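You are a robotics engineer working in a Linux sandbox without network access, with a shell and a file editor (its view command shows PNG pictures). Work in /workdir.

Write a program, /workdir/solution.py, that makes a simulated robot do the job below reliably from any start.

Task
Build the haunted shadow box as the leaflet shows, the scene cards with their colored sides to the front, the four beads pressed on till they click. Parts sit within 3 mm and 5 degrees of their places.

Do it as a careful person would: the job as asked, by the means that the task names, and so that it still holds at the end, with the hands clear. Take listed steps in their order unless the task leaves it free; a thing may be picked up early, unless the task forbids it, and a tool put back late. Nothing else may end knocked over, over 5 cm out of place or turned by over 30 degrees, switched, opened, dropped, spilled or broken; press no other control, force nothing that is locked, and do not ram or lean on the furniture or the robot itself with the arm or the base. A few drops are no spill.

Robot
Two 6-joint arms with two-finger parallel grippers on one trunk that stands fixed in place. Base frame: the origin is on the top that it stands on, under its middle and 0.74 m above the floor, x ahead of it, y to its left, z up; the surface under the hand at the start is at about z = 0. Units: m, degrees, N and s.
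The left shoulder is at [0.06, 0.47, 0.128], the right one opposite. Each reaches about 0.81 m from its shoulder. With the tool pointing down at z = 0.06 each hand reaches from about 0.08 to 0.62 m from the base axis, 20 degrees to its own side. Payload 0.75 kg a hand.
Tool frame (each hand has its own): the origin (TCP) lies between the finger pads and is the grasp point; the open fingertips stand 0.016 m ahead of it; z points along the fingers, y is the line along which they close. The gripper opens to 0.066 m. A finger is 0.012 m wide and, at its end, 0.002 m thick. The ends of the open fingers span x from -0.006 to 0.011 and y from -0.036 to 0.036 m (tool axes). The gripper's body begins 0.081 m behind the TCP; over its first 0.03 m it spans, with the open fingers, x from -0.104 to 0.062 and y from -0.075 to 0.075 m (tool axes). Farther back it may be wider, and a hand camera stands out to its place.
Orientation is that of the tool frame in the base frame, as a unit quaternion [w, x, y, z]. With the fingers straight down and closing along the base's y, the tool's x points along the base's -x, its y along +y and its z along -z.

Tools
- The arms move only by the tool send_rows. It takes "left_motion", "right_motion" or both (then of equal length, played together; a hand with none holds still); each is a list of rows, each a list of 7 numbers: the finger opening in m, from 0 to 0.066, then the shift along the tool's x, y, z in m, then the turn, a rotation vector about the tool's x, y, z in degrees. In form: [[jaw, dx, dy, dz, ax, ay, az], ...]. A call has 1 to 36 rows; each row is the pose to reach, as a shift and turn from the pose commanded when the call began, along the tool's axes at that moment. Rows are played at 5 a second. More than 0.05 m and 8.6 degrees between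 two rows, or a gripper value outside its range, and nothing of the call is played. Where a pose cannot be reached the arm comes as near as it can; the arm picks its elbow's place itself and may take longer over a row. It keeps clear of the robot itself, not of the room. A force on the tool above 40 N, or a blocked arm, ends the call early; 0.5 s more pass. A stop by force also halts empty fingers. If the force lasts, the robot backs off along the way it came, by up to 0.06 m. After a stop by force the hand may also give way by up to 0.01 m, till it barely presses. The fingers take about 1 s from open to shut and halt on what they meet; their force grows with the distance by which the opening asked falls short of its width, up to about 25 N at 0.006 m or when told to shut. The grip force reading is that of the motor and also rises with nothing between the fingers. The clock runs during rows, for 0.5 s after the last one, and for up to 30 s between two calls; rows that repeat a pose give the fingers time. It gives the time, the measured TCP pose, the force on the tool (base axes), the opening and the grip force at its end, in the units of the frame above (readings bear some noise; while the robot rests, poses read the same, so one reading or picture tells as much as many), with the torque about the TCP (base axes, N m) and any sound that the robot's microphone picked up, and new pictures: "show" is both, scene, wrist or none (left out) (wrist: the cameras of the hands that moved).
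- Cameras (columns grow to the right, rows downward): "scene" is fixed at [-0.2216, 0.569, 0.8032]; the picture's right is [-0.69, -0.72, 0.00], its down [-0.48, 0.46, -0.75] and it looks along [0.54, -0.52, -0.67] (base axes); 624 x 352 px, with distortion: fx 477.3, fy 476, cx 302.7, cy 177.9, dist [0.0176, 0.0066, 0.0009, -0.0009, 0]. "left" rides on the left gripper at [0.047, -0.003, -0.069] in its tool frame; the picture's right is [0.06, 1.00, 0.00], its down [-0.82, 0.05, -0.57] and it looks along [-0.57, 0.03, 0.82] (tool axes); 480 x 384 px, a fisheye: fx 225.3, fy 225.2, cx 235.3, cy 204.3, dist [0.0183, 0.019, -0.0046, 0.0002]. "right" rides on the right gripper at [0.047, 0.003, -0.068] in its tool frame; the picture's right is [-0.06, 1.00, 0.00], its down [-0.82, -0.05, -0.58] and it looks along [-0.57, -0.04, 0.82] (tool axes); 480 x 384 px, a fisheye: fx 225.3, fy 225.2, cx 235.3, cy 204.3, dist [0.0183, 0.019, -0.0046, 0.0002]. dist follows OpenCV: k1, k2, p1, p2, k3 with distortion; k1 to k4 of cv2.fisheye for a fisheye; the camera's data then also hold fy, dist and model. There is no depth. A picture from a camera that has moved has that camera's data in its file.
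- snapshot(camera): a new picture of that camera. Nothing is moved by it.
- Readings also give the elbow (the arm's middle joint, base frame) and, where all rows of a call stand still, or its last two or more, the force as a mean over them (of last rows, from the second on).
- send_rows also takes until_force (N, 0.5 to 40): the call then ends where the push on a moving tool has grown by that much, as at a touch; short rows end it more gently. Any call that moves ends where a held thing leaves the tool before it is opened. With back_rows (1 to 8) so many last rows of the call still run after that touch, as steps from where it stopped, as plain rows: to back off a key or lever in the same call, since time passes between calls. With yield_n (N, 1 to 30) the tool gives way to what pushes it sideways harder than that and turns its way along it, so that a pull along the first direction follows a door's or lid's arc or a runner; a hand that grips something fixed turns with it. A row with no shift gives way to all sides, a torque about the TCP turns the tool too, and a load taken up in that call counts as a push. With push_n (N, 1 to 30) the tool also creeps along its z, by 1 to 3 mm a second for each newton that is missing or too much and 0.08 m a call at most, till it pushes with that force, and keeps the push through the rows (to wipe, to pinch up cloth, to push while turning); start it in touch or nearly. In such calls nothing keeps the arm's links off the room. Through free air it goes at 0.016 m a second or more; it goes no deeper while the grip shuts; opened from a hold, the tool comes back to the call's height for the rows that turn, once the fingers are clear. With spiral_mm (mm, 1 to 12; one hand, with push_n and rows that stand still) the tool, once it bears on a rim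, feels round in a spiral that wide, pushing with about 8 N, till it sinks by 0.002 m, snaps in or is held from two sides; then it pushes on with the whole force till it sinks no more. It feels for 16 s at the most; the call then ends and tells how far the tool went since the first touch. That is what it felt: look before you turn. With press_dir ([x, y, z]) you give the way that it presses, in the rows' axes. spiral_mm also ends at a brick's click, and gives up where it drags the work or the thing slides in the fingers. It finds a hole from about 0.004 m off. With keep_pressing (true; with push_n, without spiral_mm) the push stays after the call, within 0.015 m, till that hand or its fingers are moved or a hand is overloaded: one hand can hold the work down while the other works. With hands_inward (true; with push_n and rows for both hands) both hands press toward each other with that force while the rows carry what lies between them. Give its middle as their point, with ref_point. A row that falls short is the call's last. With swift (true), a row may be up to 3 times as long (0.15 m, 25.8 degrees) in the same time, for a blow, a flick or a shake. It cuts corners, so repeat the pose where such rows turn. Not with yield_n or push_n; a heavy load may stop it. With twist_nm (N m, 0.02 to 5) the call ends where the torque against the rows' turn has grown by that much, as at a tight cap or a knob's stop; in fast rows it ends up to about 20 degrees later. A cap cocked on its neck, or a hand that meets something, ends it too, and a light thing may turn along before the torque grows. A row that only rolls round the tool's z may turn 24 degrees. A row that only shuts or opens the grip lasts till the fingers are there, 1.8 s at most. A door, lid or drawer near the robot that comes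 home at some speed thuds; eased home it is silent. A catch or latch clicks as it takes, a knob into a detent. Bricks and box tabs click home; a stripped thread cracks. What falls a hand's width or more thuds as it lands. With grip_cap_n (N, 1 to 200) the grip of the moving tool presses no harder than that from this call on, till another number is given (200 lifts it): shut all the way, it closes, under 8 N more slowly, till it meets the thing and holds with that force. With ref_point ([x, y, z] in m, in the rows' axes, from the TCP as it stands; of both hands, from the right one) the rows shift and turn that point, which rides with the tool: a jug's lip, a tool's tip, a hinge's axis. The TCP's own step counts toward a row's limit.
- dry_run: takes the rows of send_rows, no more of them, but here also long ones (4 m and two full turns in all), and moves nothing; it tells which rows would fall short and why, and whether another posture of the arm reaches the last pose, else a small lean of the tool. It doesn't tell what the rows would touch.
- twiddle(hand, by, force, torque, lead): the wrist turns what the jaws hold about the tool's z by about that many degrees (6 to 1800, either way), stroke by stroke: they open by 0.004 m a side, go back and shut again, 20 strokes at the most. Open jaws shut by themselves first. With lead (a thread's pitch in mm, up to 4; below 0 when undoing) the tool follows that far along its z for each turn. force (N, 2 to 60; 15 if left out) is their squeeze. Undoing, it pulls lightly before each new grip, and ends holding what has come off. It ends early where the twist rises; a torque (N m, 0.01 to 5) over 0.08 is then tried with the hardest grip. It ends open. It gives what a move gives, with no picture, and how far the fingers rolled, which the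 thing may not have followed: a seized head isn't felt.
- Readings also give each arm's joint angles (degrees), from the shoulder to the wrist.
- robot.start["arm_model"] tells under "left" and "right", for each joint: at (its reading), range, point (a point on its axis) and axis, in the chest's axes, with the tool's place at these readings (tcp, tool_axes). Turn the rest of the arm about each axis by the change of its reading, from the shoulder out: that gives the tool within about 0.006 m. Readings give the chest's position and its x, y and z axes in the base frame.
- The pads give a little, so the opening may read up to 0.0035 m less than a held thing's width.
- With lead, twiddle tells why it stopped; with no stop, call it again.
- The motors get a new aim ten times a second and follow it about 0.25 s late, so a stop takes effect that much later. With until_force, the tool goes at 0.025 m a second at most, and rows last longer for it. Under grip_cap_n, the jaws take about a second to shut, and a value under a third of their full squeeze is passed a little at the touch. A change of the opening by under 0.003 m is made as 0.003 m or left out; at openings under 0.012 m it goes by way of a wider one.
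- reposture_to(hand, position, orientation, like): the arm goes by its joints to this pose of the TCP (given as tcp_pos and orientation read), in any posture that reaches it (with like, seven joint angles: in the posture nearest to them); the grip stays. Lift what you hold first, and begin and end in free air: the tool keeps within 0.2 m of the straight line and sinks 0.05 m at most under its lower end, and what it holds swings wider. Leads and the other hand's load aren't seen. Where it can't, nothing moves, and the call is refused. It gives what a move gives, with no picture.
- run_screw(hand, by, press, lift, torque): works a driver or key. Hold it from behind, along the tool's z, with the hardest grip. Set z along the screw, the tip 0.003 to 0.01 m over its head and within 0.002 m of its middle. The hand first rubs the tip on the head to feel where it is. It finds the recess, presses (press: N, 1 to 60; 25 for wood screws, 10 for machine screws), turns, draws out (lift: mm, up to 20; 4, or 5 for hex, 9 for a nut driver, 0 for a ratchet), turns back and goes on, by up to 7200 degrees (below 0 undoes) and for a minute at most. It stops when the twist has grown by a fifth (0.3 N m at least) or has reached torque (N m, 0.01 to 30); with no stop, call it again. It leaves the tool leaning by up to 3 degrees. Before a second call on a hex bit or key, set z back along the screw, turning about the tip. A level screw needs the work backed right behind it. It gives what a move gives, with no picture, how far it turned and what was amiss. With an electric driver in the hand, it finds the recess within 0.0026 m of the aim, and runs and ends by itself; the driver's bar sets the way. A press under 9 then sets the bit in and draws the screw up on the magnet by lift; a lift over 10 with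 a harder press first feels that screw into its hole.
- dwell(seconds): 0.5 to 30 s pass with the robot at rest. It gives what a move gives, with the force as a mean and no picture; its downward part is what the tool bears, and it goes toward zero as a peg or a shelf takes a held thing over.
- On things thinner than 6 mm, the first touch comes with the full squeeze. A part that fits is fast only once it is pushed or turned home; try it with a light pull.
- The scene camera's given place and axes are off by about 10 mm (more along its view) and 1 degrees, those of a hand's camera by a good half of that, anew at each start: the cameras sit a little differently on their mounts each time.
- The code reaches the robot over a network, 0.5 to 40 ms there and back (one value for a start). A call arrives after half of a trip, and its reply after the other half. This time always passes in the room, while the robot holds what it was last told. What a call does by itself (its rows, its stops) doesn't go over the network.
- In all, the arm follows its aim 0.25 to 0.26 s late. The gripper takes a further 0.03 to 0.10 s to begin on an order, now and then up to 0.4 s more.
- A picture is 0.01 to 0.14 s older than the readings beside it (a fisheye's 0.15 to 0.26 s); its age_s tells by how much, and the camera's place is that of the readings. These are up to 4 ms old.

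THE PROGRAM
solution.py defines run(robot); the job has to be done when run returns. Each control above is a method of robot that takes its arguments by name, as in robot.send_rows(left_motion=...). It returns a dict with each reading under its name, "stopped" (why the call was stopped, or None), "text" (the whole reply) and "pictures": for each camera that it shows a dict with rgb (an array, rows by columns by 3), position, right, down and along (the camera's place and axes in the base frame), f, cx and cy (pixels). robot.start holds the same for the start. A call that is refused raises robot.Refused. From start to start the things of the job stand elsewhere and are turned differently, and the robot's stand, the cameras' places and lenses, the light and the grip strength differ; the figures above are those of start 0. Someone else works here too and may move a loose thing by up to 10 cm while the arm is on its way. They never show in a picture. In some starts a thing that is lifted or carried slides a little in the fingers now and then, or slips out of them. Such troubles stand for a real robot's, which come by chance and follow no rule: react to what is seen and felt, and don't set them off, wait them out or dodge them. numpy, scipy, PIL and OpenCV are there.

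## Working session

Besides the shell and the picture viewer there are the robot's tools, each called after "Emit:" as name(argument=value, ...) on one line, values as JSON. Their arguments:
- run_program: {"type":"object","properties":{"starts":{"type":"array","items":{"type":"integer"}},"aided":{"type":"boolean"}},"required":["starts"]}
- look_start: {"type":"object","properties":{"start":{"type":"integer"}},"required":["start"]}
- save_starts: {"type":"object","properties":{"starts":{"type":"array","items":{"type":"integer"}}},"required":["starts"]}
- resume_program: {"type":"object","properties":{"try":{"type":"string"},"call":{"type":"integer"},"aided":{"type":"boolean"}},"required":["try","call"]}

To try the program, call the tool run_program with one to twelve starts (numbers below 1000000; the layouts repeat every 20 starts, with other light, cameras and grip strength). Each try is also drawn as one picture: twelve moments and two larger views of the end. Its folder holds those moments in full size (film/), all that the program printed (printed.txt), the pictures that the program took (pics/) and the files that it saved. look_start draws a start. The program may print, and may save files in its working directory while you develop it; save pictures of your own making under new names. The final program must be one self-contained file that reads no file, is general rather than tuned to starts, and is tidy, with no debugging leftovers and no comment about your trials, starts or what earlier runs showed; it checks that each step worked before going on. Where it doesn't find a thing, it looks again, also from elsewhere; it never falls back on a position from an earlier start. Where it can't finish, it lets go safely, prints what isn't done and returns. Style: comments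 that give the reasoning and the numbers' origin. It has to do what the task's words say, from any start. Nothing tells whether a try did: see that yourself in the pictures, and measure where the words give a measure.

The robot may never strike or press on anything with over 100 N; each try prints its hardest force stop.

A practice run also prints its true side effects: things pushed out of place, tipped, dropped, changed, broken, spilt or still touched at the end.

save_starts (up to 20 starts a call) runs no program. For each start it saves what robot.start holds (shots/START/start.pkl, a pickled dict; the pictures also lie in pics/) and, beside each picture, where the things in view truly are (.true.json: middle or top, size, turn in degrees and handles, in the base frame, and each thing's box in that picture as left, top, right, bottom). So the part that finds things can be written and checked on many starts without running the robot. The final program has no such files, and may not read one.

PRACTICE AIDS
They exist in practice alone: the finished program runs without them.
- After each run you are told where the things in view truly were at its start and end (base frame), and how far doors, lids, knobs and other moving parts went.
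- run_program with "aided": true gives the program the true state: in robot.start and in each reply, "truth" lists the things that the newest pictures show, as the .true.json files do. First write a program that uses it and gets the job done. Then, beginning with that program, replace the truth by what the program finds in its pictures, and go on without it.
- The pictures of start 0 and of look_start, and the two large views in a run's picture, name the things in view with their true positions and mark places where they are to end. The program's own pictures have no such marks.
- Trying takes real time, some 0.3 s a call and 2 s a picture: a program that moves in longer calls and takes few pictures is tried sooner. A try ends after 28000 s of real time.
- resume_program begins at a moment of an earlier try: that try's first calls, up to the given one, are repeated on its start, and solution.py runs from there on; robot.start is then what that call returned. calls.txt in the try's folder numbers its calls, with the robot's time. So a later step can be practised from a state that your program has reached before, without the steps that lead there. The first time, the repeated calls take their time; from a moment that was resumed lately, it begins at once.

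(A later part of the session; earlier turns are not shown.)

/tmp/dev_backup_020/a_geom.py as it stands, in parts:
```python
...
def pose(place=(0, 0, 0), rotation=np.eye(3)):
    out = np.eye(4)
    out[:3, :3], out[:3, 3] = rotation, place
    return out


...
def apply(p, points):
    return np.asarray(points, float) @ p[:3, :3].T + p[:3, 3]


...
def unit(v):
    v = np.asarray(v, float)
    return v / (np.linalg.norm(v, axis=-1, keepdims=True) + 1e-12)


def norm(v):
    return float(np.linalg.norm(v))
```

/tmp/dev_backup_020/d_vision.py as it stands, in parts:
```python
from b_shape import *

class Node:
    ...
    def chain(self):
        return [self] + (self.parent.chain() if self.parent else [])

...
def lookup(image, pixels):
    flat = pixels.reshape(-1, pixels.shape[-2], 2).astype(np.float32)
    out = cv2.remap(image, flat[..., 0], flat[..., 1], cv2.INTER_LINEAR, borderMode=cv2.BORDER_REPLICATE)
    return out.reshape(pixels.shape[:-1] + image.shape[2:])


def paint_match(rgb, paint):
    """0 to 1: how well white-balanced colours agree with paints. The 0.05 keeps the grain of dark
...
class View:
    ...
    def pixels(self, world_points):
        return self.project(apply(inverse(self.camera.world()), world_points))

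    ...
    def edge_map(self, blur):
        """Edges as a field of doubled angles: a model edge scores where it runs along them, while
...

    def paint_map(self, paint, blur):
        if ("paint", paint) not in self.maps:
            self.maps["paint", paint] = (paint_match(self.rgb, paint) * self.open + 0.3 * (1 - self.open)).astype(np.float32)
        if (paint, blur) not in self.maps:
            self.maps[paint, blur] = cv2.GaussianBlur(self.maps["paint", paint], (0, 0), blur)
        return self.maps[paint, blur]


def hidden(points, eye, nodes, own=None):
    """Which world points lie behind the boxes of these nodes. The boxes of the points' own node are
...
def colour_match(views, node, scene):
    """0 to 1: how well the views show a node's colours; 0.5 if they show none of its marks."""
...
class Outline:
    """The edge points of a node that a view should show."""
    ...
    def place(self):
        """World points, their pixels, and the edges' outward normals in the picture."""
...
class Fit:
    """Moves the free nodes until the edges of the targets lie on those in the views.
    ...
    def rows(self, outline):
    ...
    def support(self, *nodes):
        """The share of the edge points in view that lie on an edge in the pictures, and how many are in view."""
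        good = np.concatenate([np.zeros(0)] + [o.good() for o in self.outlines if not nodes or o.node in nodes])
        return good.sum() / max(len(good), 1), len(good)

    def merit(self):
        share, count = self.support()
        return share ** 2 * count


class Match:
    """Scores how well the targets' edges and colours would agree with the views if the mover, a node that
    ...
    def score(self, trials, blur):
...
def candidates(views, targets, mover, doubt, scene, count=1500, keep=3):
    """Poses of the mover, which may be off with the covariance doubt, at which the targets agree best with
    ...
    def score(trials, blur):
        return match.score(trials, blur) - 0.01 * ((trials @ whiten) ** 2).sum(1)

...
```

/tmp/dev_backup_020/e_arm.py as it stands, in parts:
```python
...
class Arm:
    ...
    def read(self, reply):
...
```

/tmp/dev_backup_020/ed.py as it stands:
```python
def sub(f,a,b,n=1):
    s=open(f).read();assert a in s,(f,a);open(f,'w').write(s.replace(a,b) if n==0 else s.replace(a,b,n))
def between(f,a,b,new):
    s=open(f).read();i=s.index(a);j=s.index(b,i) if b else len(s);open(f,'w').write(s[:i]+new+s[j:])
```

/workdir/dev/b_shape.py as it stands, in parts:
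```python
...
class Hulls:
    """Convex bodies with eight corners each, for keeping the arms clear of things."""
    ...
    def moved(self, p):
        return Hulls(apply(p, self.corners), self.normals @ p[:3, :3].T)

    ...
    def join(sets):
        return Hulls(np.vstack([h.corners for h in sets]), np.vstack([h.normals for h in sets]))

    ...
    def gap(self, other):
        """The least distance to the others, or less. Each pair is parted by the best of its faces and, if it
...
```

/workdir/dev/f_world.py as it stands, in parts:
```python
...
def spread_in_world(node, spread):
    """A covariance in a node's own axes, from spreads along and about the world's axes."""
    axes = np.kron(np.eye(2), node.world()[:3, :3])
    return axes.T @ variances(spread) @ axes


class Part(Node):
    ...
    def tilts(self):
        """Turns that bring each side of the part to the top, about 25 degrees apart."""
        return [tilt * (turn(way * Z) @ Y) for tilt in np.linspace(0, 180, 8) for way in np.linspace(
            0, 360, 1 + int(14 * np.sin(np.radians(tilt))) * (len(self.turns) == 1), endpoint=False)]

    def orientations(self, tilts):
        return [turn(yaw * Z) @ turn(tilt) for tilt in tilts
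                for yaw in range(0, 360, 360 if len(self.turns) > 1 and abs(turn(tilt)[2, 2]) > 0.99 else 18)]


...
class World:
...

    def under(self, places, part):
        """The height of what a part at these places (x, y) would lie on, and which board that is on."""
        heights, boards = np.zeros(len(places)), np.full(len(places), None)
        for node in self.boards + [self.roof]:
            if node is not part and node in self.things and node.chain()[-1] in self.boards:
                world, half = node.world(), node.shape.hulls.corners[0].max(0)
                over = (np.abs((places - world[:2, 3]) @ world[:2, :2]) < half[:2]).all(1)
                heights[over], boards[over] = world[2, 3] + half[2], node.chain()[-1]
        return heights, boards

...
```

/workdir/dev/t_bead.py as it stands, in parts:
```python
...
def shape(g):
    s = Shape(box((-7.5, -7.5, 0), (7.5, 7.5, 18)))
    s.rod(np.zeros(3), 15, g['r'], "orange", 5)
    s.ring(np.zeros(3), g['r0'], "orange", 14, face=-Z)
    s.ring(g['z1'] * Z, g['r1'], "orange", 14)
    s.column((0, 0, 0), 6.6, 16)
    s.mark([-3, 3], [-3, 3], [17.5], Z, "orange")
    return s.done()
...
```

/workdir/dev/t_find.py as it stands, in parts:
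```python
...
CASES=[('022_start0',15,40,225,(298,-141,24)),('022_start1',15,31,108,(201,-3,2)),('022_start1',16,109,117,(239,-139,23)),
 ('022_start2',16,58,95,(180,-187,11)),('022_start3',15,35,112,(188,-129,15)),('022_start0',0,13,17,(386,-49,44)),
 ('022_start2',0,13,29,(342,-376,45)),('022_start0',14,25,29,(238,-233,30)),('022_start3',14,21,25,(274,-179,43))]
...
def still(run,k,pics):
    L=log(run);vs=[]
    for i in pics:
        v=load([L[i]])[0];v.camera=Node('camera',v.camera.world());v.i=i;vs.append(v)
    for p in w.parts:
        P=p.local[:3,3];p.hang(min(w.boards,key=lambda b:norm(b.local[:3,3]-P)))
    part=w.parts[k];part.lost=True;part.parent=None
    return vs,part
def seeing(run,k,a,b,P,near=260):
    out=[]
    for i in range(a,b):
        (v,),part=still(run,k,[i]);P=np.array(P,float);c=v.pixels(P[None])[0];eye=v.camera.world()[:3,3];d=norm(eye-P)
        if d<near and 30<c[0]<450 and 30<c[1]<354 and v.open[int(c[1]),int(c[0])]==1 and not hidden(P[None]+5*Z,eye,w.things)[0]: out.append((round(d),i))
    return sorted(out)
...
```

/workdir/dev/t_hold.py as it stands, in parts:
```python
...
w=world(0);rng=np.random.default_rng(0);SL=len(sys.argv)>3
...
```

View /workdir/v/a.png

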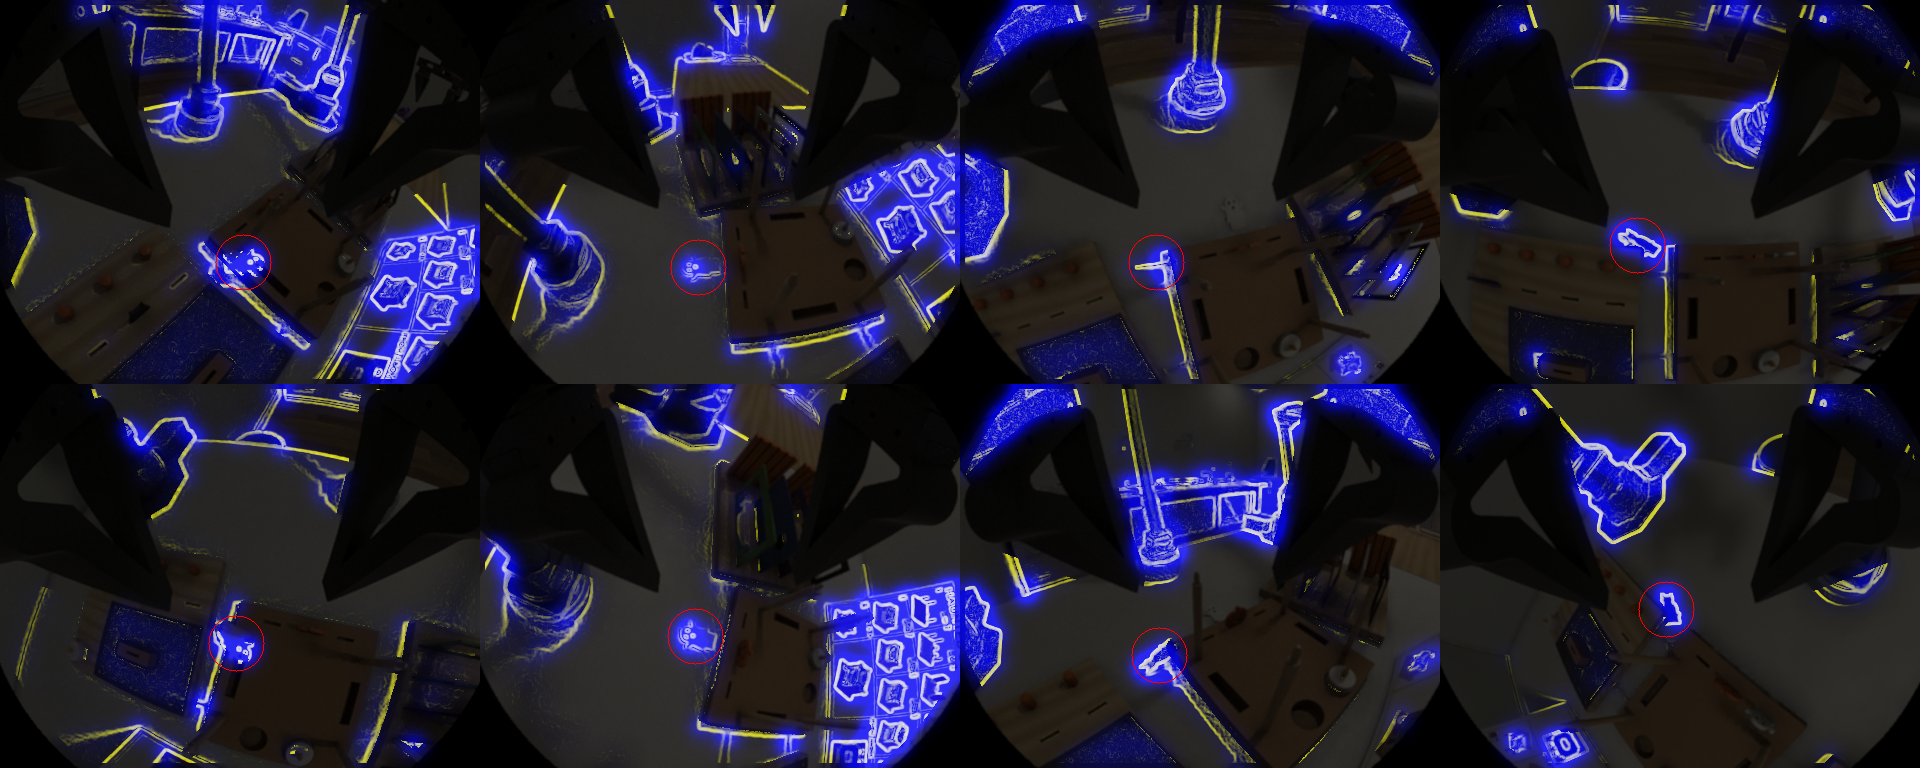

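```bash
cd /workdir/dev && cp -r /workdir/dev /tmp/dev_backup_022 && python3 - <<'EOF'
from ed import *
sub('d_vision.py','''    def paint_map(self, paint, blur):''','''    def strays(self, things, paint, size):
        """Where the picture may show something of that paint and size (pixels) besides the known things:
        edges that are none of theirs, and that run all ways, unlike those of a shadow or a gap."""
        free, t = cv2.erode(self.open, np.ones((5, 5))), np.linspace(0, 1, 12)[:, None]
        faces = Hulls.join([node.shape.hulls.moved(node.world()) for node in things]).corners[:, Hulls.FACES, None]
        cv2.polylines(free, np.int32(self.pixels(faces * (1 - t) + np.roll(faces, -1, 2) * t).reshape(-1, 48, 2)), True, 0, 3)
        for pixel in np.vstack([Outline(self, node, things).place()[1] for node in things]):
            cv2.circle(free, np.int32(pixel + 0.5), 3, 0, -1)
        self.edge_map(1)
        edges = self.maps["edges"] * (free * cv2.dilate(paint_match(self.rgb, paint), np.ones((3, 3))))[..., None]
        edges *= np.linalg.norm(edges, axis=2, keepdims=True)
        blur = lambda image, share: cv2.GaussianBlur(image, (0, 0), share * size)
        return size * blur(blur(np.linalg.norm(edges, axis=2), 0.1) - np.linalg.norm(blur(edges, 0.1), axis=2), 0.2)

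    def paint_map(self, paint, blur):''')
sub('d_vision.py','''    def merit(self):
        share, count''','''    def weakest_support(self):
        """That share among the points that hold the free node in the direction in which it is least borne out.
        A part that is fitted to some long straight edge has none along it."""
        jacobian = np.vstack([np.zeros((0, 6))] + [self.rows(outline)[0] for outline in self.outlines])
        good = jacobian[np.concatenate([np.zeros(0, bool)] + [outline.good() for outline in self.outlines])]
        return 1 - eigh(jacobian.T @ jacobian - good.T @ good + 1e-9 * np.eye(6), jacobian.T @ jacobian + 1e-3 * np.eye(6))[0][-1]

    def merit(self):
        share, count''')
sub('d_vision.py','from b_shape import *','from scipy.linalg import eigh\nfrom b_shape import *')
s=open('f_world.py').read()
i=s.index('    def under(self')
s=s[:i]+'''    def under(self, points, part):
        """The height of the table, the board or the roof that lies under each point."""
        heights = np.zeros(points.shape[:-1])
        for node in self.boards + [self.roof]:
            if node is not part and node in self.things and node.chain()[-1] in self.boards:
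                world, half = node.world(), node.shape.hulls.corners[0].max(0)
                over = (np.abs((points - world[:3, 3]) @ world[:3, :2]) < half[:2]).all(-1) & (points[..., 2] > world[2, 3] - 30)
                heights[over] = world[2, 3] + half[2]
        return heights

    def sight(self, view, points):
        """1 for each point that a view shows, else 0."""
        return lookup(view.open, view.pixels(points)[None])[0] * ~hidden(points, view.camera.world()[:3, 3], self.things)

    def spots(self, views, part, last):
        """Where the views show something that may be a lost part, the most likely first."""
        places = np.mgrid[90:self.room.corners[-1, 0, 0]:8, -600:600:8, 0:151:150].reshape(3, -1).T
        places = places[np.hypot(places[:, 0] - 60, np.abs(places[:, 1]) - 470) > 110]
        places[:, 2] = self.under(places, part) + 8
        scores, weights, found = 0, 0.5, []
        for view in views:
            distance = np.linalg.norm(places - view.camera.world()[:3, 3], axis=1)
            weight = self.sight(view, places) * np.exp(-(distance / 450) ** 4)
            strays = view.strays(self.things, part.shape.paint[0], view.focal[0] * part.size / 300)
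            scores, weights = scores + weight * np.sqrt(np.abs(lookup(strays, view.pixels(places)[None])[0])), weights + weight
        scores *= np.exp(-np.linalg.norm(places - last, axis=1) / 500) / weights
        while scores.max() > 0.1:
            found.append(places[scores.argmax()])
            self.dbg = getattr(self, 'dbg', [])[:len(found) - 1] + [scores.max()]
            scores[np.linalg.norm(places - found[-1], axis=1) < 0.6 * part.size] = 0
        return found

    def placings(self, views, part, spot, rotations):
        """For each orientation, the pose near a spot at which the views best show a part that has come down
        on what lies there; the best first."""
        step, found = max(part.size / 14, 2.5), []
        places = spot + step * np.mgrid[-6:7, -6:7, :1].reshape(3, -1).T
        blurs = [max(round(view.focal[0] * step / norm(view.camera.world()[:3, 3] - spot)), 2) for view in views]
        for rotation in rotations:
            points = (part.shape.at[::4] - part.middle) @ rotation.T
            middles = places * [1, 1, 0] + (self.under(places[:, None] + points * [1, 1, 0], part) - points[:, 2]).max(1)[:, None] * Z
            middle = np.median(middles, 0)
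            part.local, trials = pose(middle - rotation @ part.middle, rotation), np.c_[(middles - middle) @ rotation, 0 * middles]
            scores = sum(Match([view], [part], part, [part]).score(trials, blur) for view, blur in zip(views, blurs))
            found.append((scores.max(), pose(middles[scores.argmax()] - rotation @ part.middle, rotation)))
        return [local for _, local in sorted(found, key=lambda f: -f[0])]

    def bear_out(self, views, part, local, spread):
        """Fit a part from near a pose. Gives how well the views then bear it out (0 to 1), the pose and its doubt."""
        part.local, scene = local, self.things + [part]
        doubt = spread_in_world(part, spread)
        part.local = candidates(views, [part], part, doubt, scene, count=500, keep=1)[0]
        fit = Fit(views, [part], [part], doubt, scene).run()
        share, count = fit.support()
        points = apply(part.local, part.shape.at)
        return share, count, fit.weakest_support(), colour_match(views, part, scene), (points[:, 2] - self.under(points, part)).min(), part.local
'''
open('f_world.py','w').write(s)
EOF
cat > t_x.py <<'EOF'
from t_find import *
np.set_printoptions(precision=2)
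for run,k,a,b,P in CASES:
    P=np.array(P,float);far=[i for d,i in sorted(seeing(run,k,a,b,P,400),key=lambda x:x[1]) if d>265]
    for pics in [[a,a+1]]+[far[j:j+2] for j in (1,3,5) if len(far)>j+1]:
        vs,part=still(run,k,pics);t=time.time()
        S=np.array(w.spots(vs,part,P+[30,-60,0]));d=np.linalg.norm(S-P,axis=1);r=int(np.argmax(d<.6*part.size)) if (d<.6*part.size).any() else -1
        print(run,part.name,pics,'rank',r,'of',len(S),(S[r]-P).round(),np.array(w.dbg[:5]),round(time.time()-t,1))
EOF
OMP_NUM_THREADS=1 python3 t_x.py | cut -c1-250
```

```text
022_start0 ghost [40, 41] rank 0 of 122 [ 8. 13.  6.] [1.44 1.31 1.12 1.01 0.79] 0.2
022_start0 ghost [41, 46] rank 0 of 114 [ 8. 13.  6.] [1.47 1.41 1.23 1.06 0.77] 0.2
022_start0 ghost [51, 110] rank 0 of 87 [  0. -27. -16.] [1.49 1.17 1.15 1.08 0.88] 0.2
022_start0 ghost [119, 144] rank 0 of 94 [  8. -19. -16.] [1.62 1.59 1.47 1.32 1.12] 0.2
022_start1 ghost [31, 32] rank 0 of 95 [-7. -5.  6.] [1.47 1.04 0.93 0.88 0.87] 0.2
022_start1 ghost [32, 36] rank 0 of 103 [-7. -5.  6.] [1.49 1.05 0.98 0.97 0.87] 0.2
022_start1 ghost [37, 40] rank 0 of 90 [ 1. -5.  6.] [1.1  1.06 0.93 0.72 0.69] 0.2
022_start1 ghost [42, 43] rank 0 of 63 [-7. -5.  6.] [1.25 0.89 0.74 0.66 0.65] 0.2
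022_start1 cat [109, 110] rank 0 of 67 [  3.   3. -15.] [1.67 0.97 0.91 0.69 0.67] 0.2
022_start1 cat [110, 113] rank 0 of 50 [  3. -13. -15.] [1.76 1.1  1.02 0.75 0.66] 0.2
022_start2 cat [58, 59] rank 0 of 48 [-10. -13.  -3.] [1.44 1.21 0.64 0.6  0.55] 0.2
022_start2 cat [59, 62] rank 0 of 39 [-10. -13.  -3.] [1.51 1.24 0.85 0.79 0.55] 0.2
022_start2 cat [63, 66] rank 0 of 62 [-10. -13.  -3.] [1.6  1.13 1.   0.79 0.71] 0.2
022_start2 cat [67, 70] rank 0 of 57 [-10. -13.  -3.] [1.46 1.3  0.86 0.69 0.55] 0.2
022_start3 ghost [35, 36] rank 0 of 48 [ -2. -23.  -7.] [1.56 0.99 0.85 0.78 0.76] 0.2
022_start3 ghost [36, 41] rank 0 of 73 [ -2. -15.  -7.] [1.71 1.13 0.94 0.9  0.8 ] 0.2
022_start3 ghost [44, 45] rank 0 of 73 [ -2. -23.  -7.] [1.26 0.86 0.83 0.7  0.6 ] 0.2
022_start3 ghost [50, 55] rank 0 of 66 [ -2. -23.  -7.] [1.69 0.91 0.83 0.72 0.66] 0.2
022_start0 candle [13, 14] rank 0 of 89 [  8.   1. -14.] [1.18 1.   0.78 0.59 0.58] 0.2
022_start2 candle [13, 14] rank -1 of 87 [-108. -104.  -37.] [0.65 0.62 0.47 0.44 0.41] 0.2
022_start2 candle [21, 25] rank 0 of 95 [  4.  16. -14.] [0.96 0.7  0.65 0.58 0.57] 0.2
022_start0 pumpkin [25, 26] rank 0 of 20 [ 4.  1. -3.] [1.83 0.66 0.66 0.56 0.49] 0.2
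022_start3 pumpkin [21, 22] rank 0 of 16 [  0.  -5. -16.] [1.05 0.7  0.43 0.35 0.31] 0.2
```

```bash
cd /workdir/dev && cat > t_x.py <<'EOF'
from t_find import *
np.set_printoptions(precision=2)
import multiprocessing as mp
def job(c):
    run,k,a,b,P=CASES[c];out=[]
    P=np.array(P,float);vs,part=still(run,k,[a,a+1] if c!=6 else [21,25]);S=w.spots(vs,part,P+[30,-60,0])
    for spot in S[:4]:
        s=[i for _,i in seeing(run,k,a,b,spot,230)]
        for pics in [s[:2],s[2:4]]:
            if len(pics)<2: continue
            vs,part=still(run,k,pics);t=time.time()
            ls=w.placings(vs,part,spot,part.orientations(part.tilts()+list(part.rests)));t1=time.time()-t
            R=[w.bear_out(vs,part,l,LEANING) for l in ls[:20]]
            key=lambda r:r[2]*r[1]/(r[1]+10)*min(r[3]/.4,1)*(r[4]>-3)
            j=max(range(len(R)),key=lambda j:key(R[j]));r=R[j];m=apply(r[5],part.middle)
            out.append(f"{run[4:]} {part.name} {pics} {'TRUE ' if norm(spot-P)<35 else 'false'} best#{j} {np.array(r[:5])} err {norm(m-P):.0f} n={sum(key(x)>.8*key(r) for x in R)} maxshare {max(x[0] for x in R):.2f} t {t1:.0f} {time.time()-t:.0f}")
    return out
with mp.Pool(2) as p:
    for o in p.imap(job,range(len(CASES))): print('\n'.join(o))
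EOF
OMP_NUM_THREADS=1 python3 t_x.py | cut -c1-250
```

```text
start0 ghost [49, 115] TRUE  best#4 [  0.6  102.     0.15   0.77  -0.14] err 4 n=1 maxshare 0.60 t 4 5
start0 ghost [42, 45] TRUE  best#0 [  0.29 139.     0.11   0.67  -1.7 ] err 41 n=5 maxshare 0.45 t 5 5
start0 ghost [49, 50] TRUE  best#19 [  0.5  127.     0.22   0.85   0.55] err 28 n=1 maxshare 0.50 t 4 5
start0 ghost [42, 187] TRUE  best#12 [  0.41 135.     0.26   0.95   0.45] err 37 n=3 maxshare 1.00 t 4 5
start0 ghost [43, 42] false best#5 [  0.41 107.     0.22   0.66  -2.07] err 90 n=2 maxshare 0.55 t 4 5
start0 ghost [44, 45] false best#11 [  0.35 127.     0.25   0.87   0.49] err 86 n=3 maxshare 0.61 t 4 5
start0 ghost [154, 197] false best#8 [ 0.32 95.    0.16  0.92  0.88] err 39 n=2 maxshare 0.42 t 5 5
start0 ghost [49, 50] false best#10 [  0.33 132.     0.23   0.82  -0.65] err 28 n=1 maxshare 0.44 t 5 5
start1 ghost [51, 46] TRUE  best#6 [  0.81 108.     0.62   0.82  -1.54] err 5 n=1 maxshare 0.81 t 4 5
start1 ghost [66, 67] TRUE  best#0 [  0.86 140.     0.66   0.82  -0.54] err 4 n=7 maxshare 0.88 t 4 5
start1 ghost [35, 33] false best#18 [  0.33 120.     0.07   0.83   0.37] err 167 n=1 maxshare 0.38 t 4 5
start1 ghost [34, 41] false best#0 [  0.38 130.     0.13   0.89   0.08] err 168 n=1 maxshare 0.48 t 4 5
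start1 ghost [33, 41] false best#4 [  0.46 129.     0.29   0.94   0.91] err 225 n=2 maxshare 0.66 t 4 5
start1 ghost [35, 34] false best#10 [  0.48 124.     0.19   0.93   1.56] err 133 n=4 maxshare 0.59 t 4 5
start1 ghost [33, 36] false best#3 [ 0.53 98.    0.35  0.89 -2.62] err 148 n=1 maxshare 0.59 t 4 5
start1 cat [116, 115] TRUE  best#16 [  0.86 122.     0.66   0.89   1.22] err 4 n=3 maxshare 0.86 t 4 4
start1 cat [116, 115] false best#3 [ 0.61 88.    0.45  0.87  7.38] err 54 n=1 maxshare 0.67 t 4 4
start1 cat [115, 116] false best#7 [  0.88 122.     0.69   0.89   1.2 ] err 4 n=6 maxshare 0.88 t 4 5
start1 cat [116, 115] TRUE  best#6 [ 0.68 77.    0.45  0.89  6.79] err 48 n=2 maxshare 0.73 t 4 5
start2 cat [77, 86] TRUE  best#13 [  0.51 102.     0.24   0.87  -0.37] err 17 n=6 maxshare 0.53 t 4 5
start2 cat [78, 65] TRUE  best#9 [ 0.88 92.    0.54  0.82  0.06] err 7 n=3 maxshare 0.88 t 4 5
start2 cat [77, 86] TRUE  best#17 [ 0.61 44.    0.26  0.5  -0.78] err 55 n=1 maxshare 0.61 t 4 5
start2 cat [90, 78] TRUE  best#6 [ 0.47 78.    0.14  0.9   2.68] err 54 n=3 maxshare 0.66 t 4 5
start2 cat [77, 86] false best#16 [  0.55 102.     0.36   0.94   5.94] err 46 n=1 maxshare 0.62 t 4 5
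start2 cat [87, 61] false best#0 [  0.39  54.     0.1    0.88 -34.96] err 58 n=0 maxshare 0.52 t 4 5
start2 cat [77, 86] TRUE  best#13 [  0.41 102.     0.22   0.9    6.34] err 57 n=2 maxshare 0.57 t 4 5
start2 cat [90, 78] TRUE  best#7 [ 0.41 75.    0.18  0.89 -0.43] err 61 n=1 maxshare 0.61 t 4 5
start3 ghost [48, 110] TRUE  best#4 [  0.88 134.     0.51   0.84   0.08] err 2 n=5 maxshare 0.88 t 5 5
start3 ghost [40, 46] TRUE  best#3 [ 0.53 59.    0.3   0.5   1.11] err 46 n=1 maxshare 0.53 t 5 5
start3 ghost [111, 110] false best#2 [ 0.32 38.    0.04  0.5   1.14] err 196 n=1 maxshare 0.40 t 5 5
start3 ghost [42, 111] TRUE  best#8 [  0.24 121.     0.06   0.8    1.17] err 34 n=3 maxshare 0.35 t 5 5
start3 ghost [48, 110] TRUE  best#2 [  0.89 135.     0.61   0.84   0.11] err 2 n=2 maxshare 0.89 t 5 5
start3 ghost [48, 109] false best#7 [ 0.47 70.    0.26  0.2   1.86] err 42 n=1 maxshare 0.52 t 5 5
start0 candle [16, 15] TRUE  best#0 [ 0.98 63.    0.97  0.79 -0.3 ] err 2 n=11 maxshare 0.98 t 0 1
start0 candle [15, 16] TRUE  best#0 [ 0.98 63.    0.97  0.79 -0.23] err 2 n=6 maxshare 0.98 t 0 1
start2 candle [16, 27] TRUE  best#13 [ 0.94 77.    0.7   0.87  0.15] err 6 n=1 maxshare 0.94 t 0 1
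start2 candle [16, 28] TRUE  best#17 [ 0.89 82.    0.6   0.87  0.2 ] err 6 n=3 maxshare 0.89 t 0 1
start2 candle [27, 15] TRUE  best#13 [ 0.98 61.    0.95  0.89  0.46] err 6 n=10 maxshare 0.98 t 0 1
start2 candle [27, 16] false best#2 [ 0.2  75.    0.1   0.59 -1.34] err 30 n=1 maxshare 0.28 t 0 1
start0 pumpkin [28, 27] TRUE  best#2 [ 0.92 96.    0.74  0.91 -1.52] err 2 n=4 maxshare 0.92 t 4 4
start0 pumpkin [27, 28] TRUE  best#17 [  0.91 100.     0.69   0.91  -1.4 ] err 2 n=1 maxshare 0.91 t 4 4
start0 pumpkin [27, 28] false best#7 [  0.43 107.     0.26   0.88  -1.75] err 18 n=2 maxshare 0.43 t 4 4
start0 pumpkin [28, 27] TRUE  best#13 [  0.4  105.     0.21   0.92  -2.4 ] err 11 n=7 maxshare 0.42 t 4 4
start3 pumpkin [24, 23] TRUE  best#2 [ 0.93 80.    0.77  0.92 -0.54] err 2 n=4 maxshare 0.93 t 4 4
start3 pumpkin [23, 24] false best#15 [ 0.41 76.    0.1   0.42  1.93] err 43 n=3 maxshare 0.59 t 4 4
start3 pumpkin [24, 23] false best#19 [  0.44 104.     0.24   0.87   2.84] err 8 n=2 maxshare 0.48 t 4 4
start3 pumpkin [24, 23] false best#13 [  0.42 110.     0.17   0.75   2.01] err 11 n=5 maxshare 0.47 t 4 4
```

```bash
cd /workdir/dev && cat > t_x.py <<'EOF'
from t_find import *
np.set_printoptions(precision=2)
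import multiprocessing as mp
def mask(v,part,mode):
    v.maps={};v.edge_map(1);E=v.maps['edges']
    free, t = cv2.erode(v.open, np.ones((5, 5))), np.linspace(0, 1, 12)[:, None]
    faces = Hulls.join([node.shape.hulls.moved(node.world()) for node in w.things]).corners[:, Hulls.FACES, None]
    cv2.polylines(free, np.int32(v.pixels(faces * (1 - t) + np.roll(faces, -1, 2) * t).reshape(-1, 48, 2)), True, 0, 3)
    pm=cv2.dilate(paint_match(v.rgb, part.shape.paint[0]), np.ones((3, 3)))
    if mode==1: E=E*(free*pm)[...,None]
    if mode==2: E=E*(free*pm)[...,None];E=E*np.linalg.norm(E,axis=2,keepdims=True)
    if mode==3:
        E=E*(free*pm)[...,None];E=E-cv2.GaussianBlur(E,(0,0),8)*2.5*np.linalg.norm(E,axis=2,keepdims=True)
    v.maps={'edges':E}
def job(c):
    run,k,a,b,P=CASES[c];out=[];rng=np.random.default_rng(c)
    P=np.array(P,float);s=[i for _,i in seeing(run,k,a,b,P,230)]
    for pics in [s[j:j+2] for j in (0,2,4,6)]:
        if len(pics)<2: continue
        spot=P+np.r_[rng.uniform(-15,15,2),0];res=[]
        for mode in (0,1,2,3):
            vs,part=still(run,k,pics)
            for v in vs: mask(v,part,mode)
            ls=w.placings(vs,part,spot,part.orientations(part.tilts()+list(part.rests)))
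            R=[w.bear_out(vs,part,l,LEANING) for l in ls[:100]]
            ok=[j for j,r in enumerate(R) if r[2]>.45 and norm(apply(r[5],part.middle)-P)<9]
            res.append((ok[0] if ok else -1,len(ok)))
        out.append(f"{run[4:]} {part.name} {pics} {res}")
    return out
with mp.Pool(2) as p:
    for o in p.imap(job,range(len(CASES))): print('\n'.join(o))
EOF
OMP_NUM_THREADS=1 python3 t_x.py | cut -c1-250
```

```text
start0 ghost [50, 49] [(-1, 0), (47, 3), (24, 4), (29, 3)]
start0 ghost [187, 42] [(-1, 0), (-1, 0), (-1, 0), (-1, 0)]
start0 ghost [199, 45] [(-1, 0), (-1, 0), (-1, 0), (-1, 0)]
start0 ghost [48, 47] [(18, 16), (3, 21), (0, 19), (0, 19)]
start1 ghost [51, 46] [(0, 5), (2, 6), (1, 8), (4, 7)]
start1 ghost [66, 50] [(3, 11), (4, 11), (2, 11), (0, 9)]
start1 cat [116, 115] [(0, 13), (0, 15), (0, 15), (3, 7)]
start2 cat [77, 86] [(-1, 0), (-1, 0), (-1, 0), (-1, 0)]
start2 cat [90, 78] [(-1, 0), (27, 3), (44, 3), (-1, 0)]
start2 cat [65, 61] [(30, 1), (29, 2), (-1, 0), (-1, 0)]
start2 cat [60, 76] [(0, 6), (2, 8), (4, 6), (-1, 0)]
start3 ghost [42, 48] [(-1, 0), (39, 4), (9, 10), (5, 8)]
start3 ghost [110, 109] [(12, 6), (-1, 0), (82, 1), (-1, 0)]
start3 ghost [40, 46] [(62, 6), (60, 6), (37, 9), (0, 10)]
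start3 ghost [49, 54] [(19, 11), (15, 5), (11, 5), (0, 6)]
start0 candle [16, 15] [(0, 14), (0, 14), (0, 11), (0, 11)]
start2 candle [16, 27] [(3, 4), (0, 5), (0, 7), (4, 2)]
start0 pumpkin [28, 27] [(0, 14), (0, 13), (0, 12), (0, 13)]
start3 pumpkin [24, 23] [(41, 4), (32, 7), (47, 5), (47, 3)]
```

```bash
cd /workdir/dev && cat > t_x.py <<'EOF'
from t_find import *
np.set_printoptions(precision=2)
import multiprocessing as mp
def mask(v,part):
    v.maps={};v.edge_map(1);E=v.maps['edges']
    free, t = cv2.erode(v.open, np.ones((5, 5))), np.linspace(0, 1, 12)[:, None]
    faces = Hulls.join([node.shape.hulls.moved(node.world()) for node in w.things]).corners[:, Hulls.FACES, None]
    cv2.polylines(free, np.int32(v.pixels(faces * (1 - t) + np.roll(faces, -1, 2) * t).reshape(-1, 48, 2)), True, 0, 3)
    pm=cv2.dilate(paint_match(v.rgb, part.shape.paint[0]), np.ones((3, 3)))
    E=E*(free*pm)[...,None];E=E*np.linalg.norm(E,axis=2,keepdims=True)
    v.maps={'edges':E}
def placings(self, views, part, spot, rotations,bf):
        step, found = max(part.size / 14, 2.5), []
        places = spot + step * np.mgrid[-6:7, -6:7, :1].reshape(3, -1).T
        blurs = [max(round(bf*view.focal[0] * step / norm(view.camera.world()[:3, 3] - spot)), 2) for view in views]
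        for rotation in rotations:
            points = (part.shape.at[::4] - part.middle) @ rotation.T
            middles = places * [1, 1, 0] + (self.under(places[:, None] + points * [1, 1, 0], part) - points[:, 2]).max(1)[:, None] * Z
            middle = np.median(middles, 0)
            part.local, trials = pose(middle - rotation @ part.middle, rotation), np.c_[(middles - middle) @ rotation, 0 * middles]
            S=np.array([Match([view], [part], part, [part]).score(trials, blur) for view, blur in zip(views, blurs)])
            f=np.array([np.linalg.det(np.cov(unit(points+middle-view.camera.world()[:3,3]).T)+np.eye(3)*1e-12)**0 for view in views])
            fs=[]
            for view in views:
                s=unit(view.camera.world()[:3,3]-middle);e=np.linalg.eigvalsh(np.cov((points-np.outer(points@s,s)).T));fs.append((e[1]*e[2])**.25/10)
            fs=np.array(fs)[:,None]
            r=[]
            for sc in (S.sum(0),((S-.6)*fs).sum(0),((S-.3)*fs).sum(0),(S*fs**.5).sum(0)):
                r.append((sc.max(),pose(middles[sc.argmax()] - rotation @ part.middle, rotation)))
            found.append(r)
        return [[local for _, local in sorted([f[k] for f in found], key=lambda f: -f[0])] for k in range(4)]
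def job(c):
    run,k,a,b,P=CASES[c];out=[];rng=np.random.default_rng(c)
    P=np.array(P,float);s=[i for _,i in seeing(run,k,a,b,P,230)]
    for pics in [s[j:j+3] for j in (0,3,6)]:
        if len(pics)<2: continue
        spot=P+np.r_[rng.uniform(-15,15,2),0];res=[]
        for bf in (1,.6):
            vs,part=still(run,k,pics)
            for v in vs: mask(v,part)
            for ls in placings(w,vs,part,spot,part.orientations(part.tilts()+list(part.rests)),bf):
                ok=-1
                for j,l in enumerate(ls[:400]):
                    if norm(apply(l,part.middle)-P)>15: continue
                    r=w.bear_out(vs,part,l,LEANING)
                    if r[2]>.4 and r[0]>.7 and norm(apply(r[5],part.middle)-P)<9: ok=j;break
                res.append(ok)
        out.append(f"{run[4:]} {part.name} {pics} {res}")
    return out
with mp.Pool(2) as p:
    for o in p.imap(job,range(len(CASES))): print('\n'.join(o))
EOF
OMP_NUM_THREADS=1 python3 t_x.py | cut -c1-250
```

```text
start0 ghost [50, 49, 187] [37, 2, 0, 0, 5, 0, 0, 0]
start0 ghost [42, 199, 45] [-1, -1, -1, -1, -1, -1, -1, -1]
start0 ghost [48, 47, 108] [0, 0, 0, 0, 0, 0, 0, 0]
start1 ghost [51, 46, 66] [0, 0, 0, 0, 0, 0, 0, 0]
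start1 ghost [50, 67] [0, 0, 2, 0, 0, 0, 0, 0]
start1 cat [116, 115] [0, 0, 1, 0, 0, 0, 1, 0]
start2 cat [77, 86, 90] [101, 66, 35, 49, 190, 64, 36, 46]
start2 cat [78, 65, 61] [0, 0, 0, 0, 1, 1, 11, 10]
start2 cat [60, 76, 87] [0, 0, 0, 0, 0, 0, 0, 0]
start3 ghost [42, 48, 110] [4, 0, 0, 0, 1, 0, 0, 0]
start3 ghost [109, 40, 46] [5, 0, 2, 1, 29, 7, 5, 6]
start3 ghost [49, 54, 39] [-1, -1, -1, -1, -1, -1, -1, -1]
start0 candle [16, 15] [0, 0, 0, 0, 0, 0, 0, 0]
start2 candle [16, 27, 28] [10, 10, 10, 10, 12, 11, 11, 11]
start0 pumpkin [28, 27] [0, 0, 0, 0, 0, 0, 1, 0]
start3 pumpkin [24, 23] [47, 24, 30, 46, 31, 7, 20, 35]
```

```bash
cd /workdir/dev && grep -n "    def " f_world.py | tail -8 && grep -n "def strays\|def weakest" d_vision.py && cat ed.py && cat t_lie.py
```

```text
254:    def refind(self, views, part, node, doubt, wider):
259:        def refine(local, covariance):
275:    def look(self, views, board=None, part=None, wider=()):
291:    def under(self, points, part):
301:    def sight(self, view, points):
305:    def spots(self, views, part, last):
323:    def placings(self, views, part, spot, rotations):
338:    def bear_out(self, views, part, local, spread):
104:    def strays(self, things, paint, size):
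324:    def weakest_support(self):
def sub(f,a,b,n=1):
    s=open(f).read();assert a in s,(f,a);open(f,'w').write(s.replace(a,b) if n==0 else s.replace(a,b,n))
def between(f,a,b,new):
    s=open(f).read();i=s.index(a);j=s.index(b,i) if b else len(s);open(f,'w').write(s[:i]+new+s[j:])
"""plan picks for parts lying about: t_lie.py starts names n"""
import sys,time
from t_plan import *
rng=np.random.default_rng(int(sys.argv[4]) if len(sys.argv)>4 else 0)
for s in eval(sys.argv[1]):
    w=world(s);P=Planner(w)
    for part in w.parts:
        if any(k in part.name for k in sys.argv[2].split(',')):
            home=part.world()[:3,3];seat=(w.base.local@part.seat)[:3,3]
            for rest in part.rests:
              for _ in range(int(sys.argv[3])):
                for _ in range(200):
                    c=home+(seat-home)*rng.uniform(0,1.1)+rng.normal(size=3)*40
                    R=turn(rng.uniform(0,360)*Z)@turn(rest);h,b=w.under(c[None,:2],part)
                    foot=R@part.middle;foot[2]=(part.corners@R[2]).min()
                    part.parent=None;part.local=pose(np.r_[c[:2],h[0]]-foot,R)
                    if part.shape.hulls.moved(part.local).gap(P.obstacles(part))>-.5: break
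                t=time.time();cost,arm,g,how=P.first_grip(part)
                print(s,f'{part.name:8s}',rest,'at',(inverse(w.base.local)@part.local)[:3,3].round(),'h',h[0],'->',how,f'{cost:5.1f}',arm and arm.name,show(g),f'{time.time()-t:.1f}s',flush=True)
        part.parent,part.local=w.base,part.seat.copy()
```

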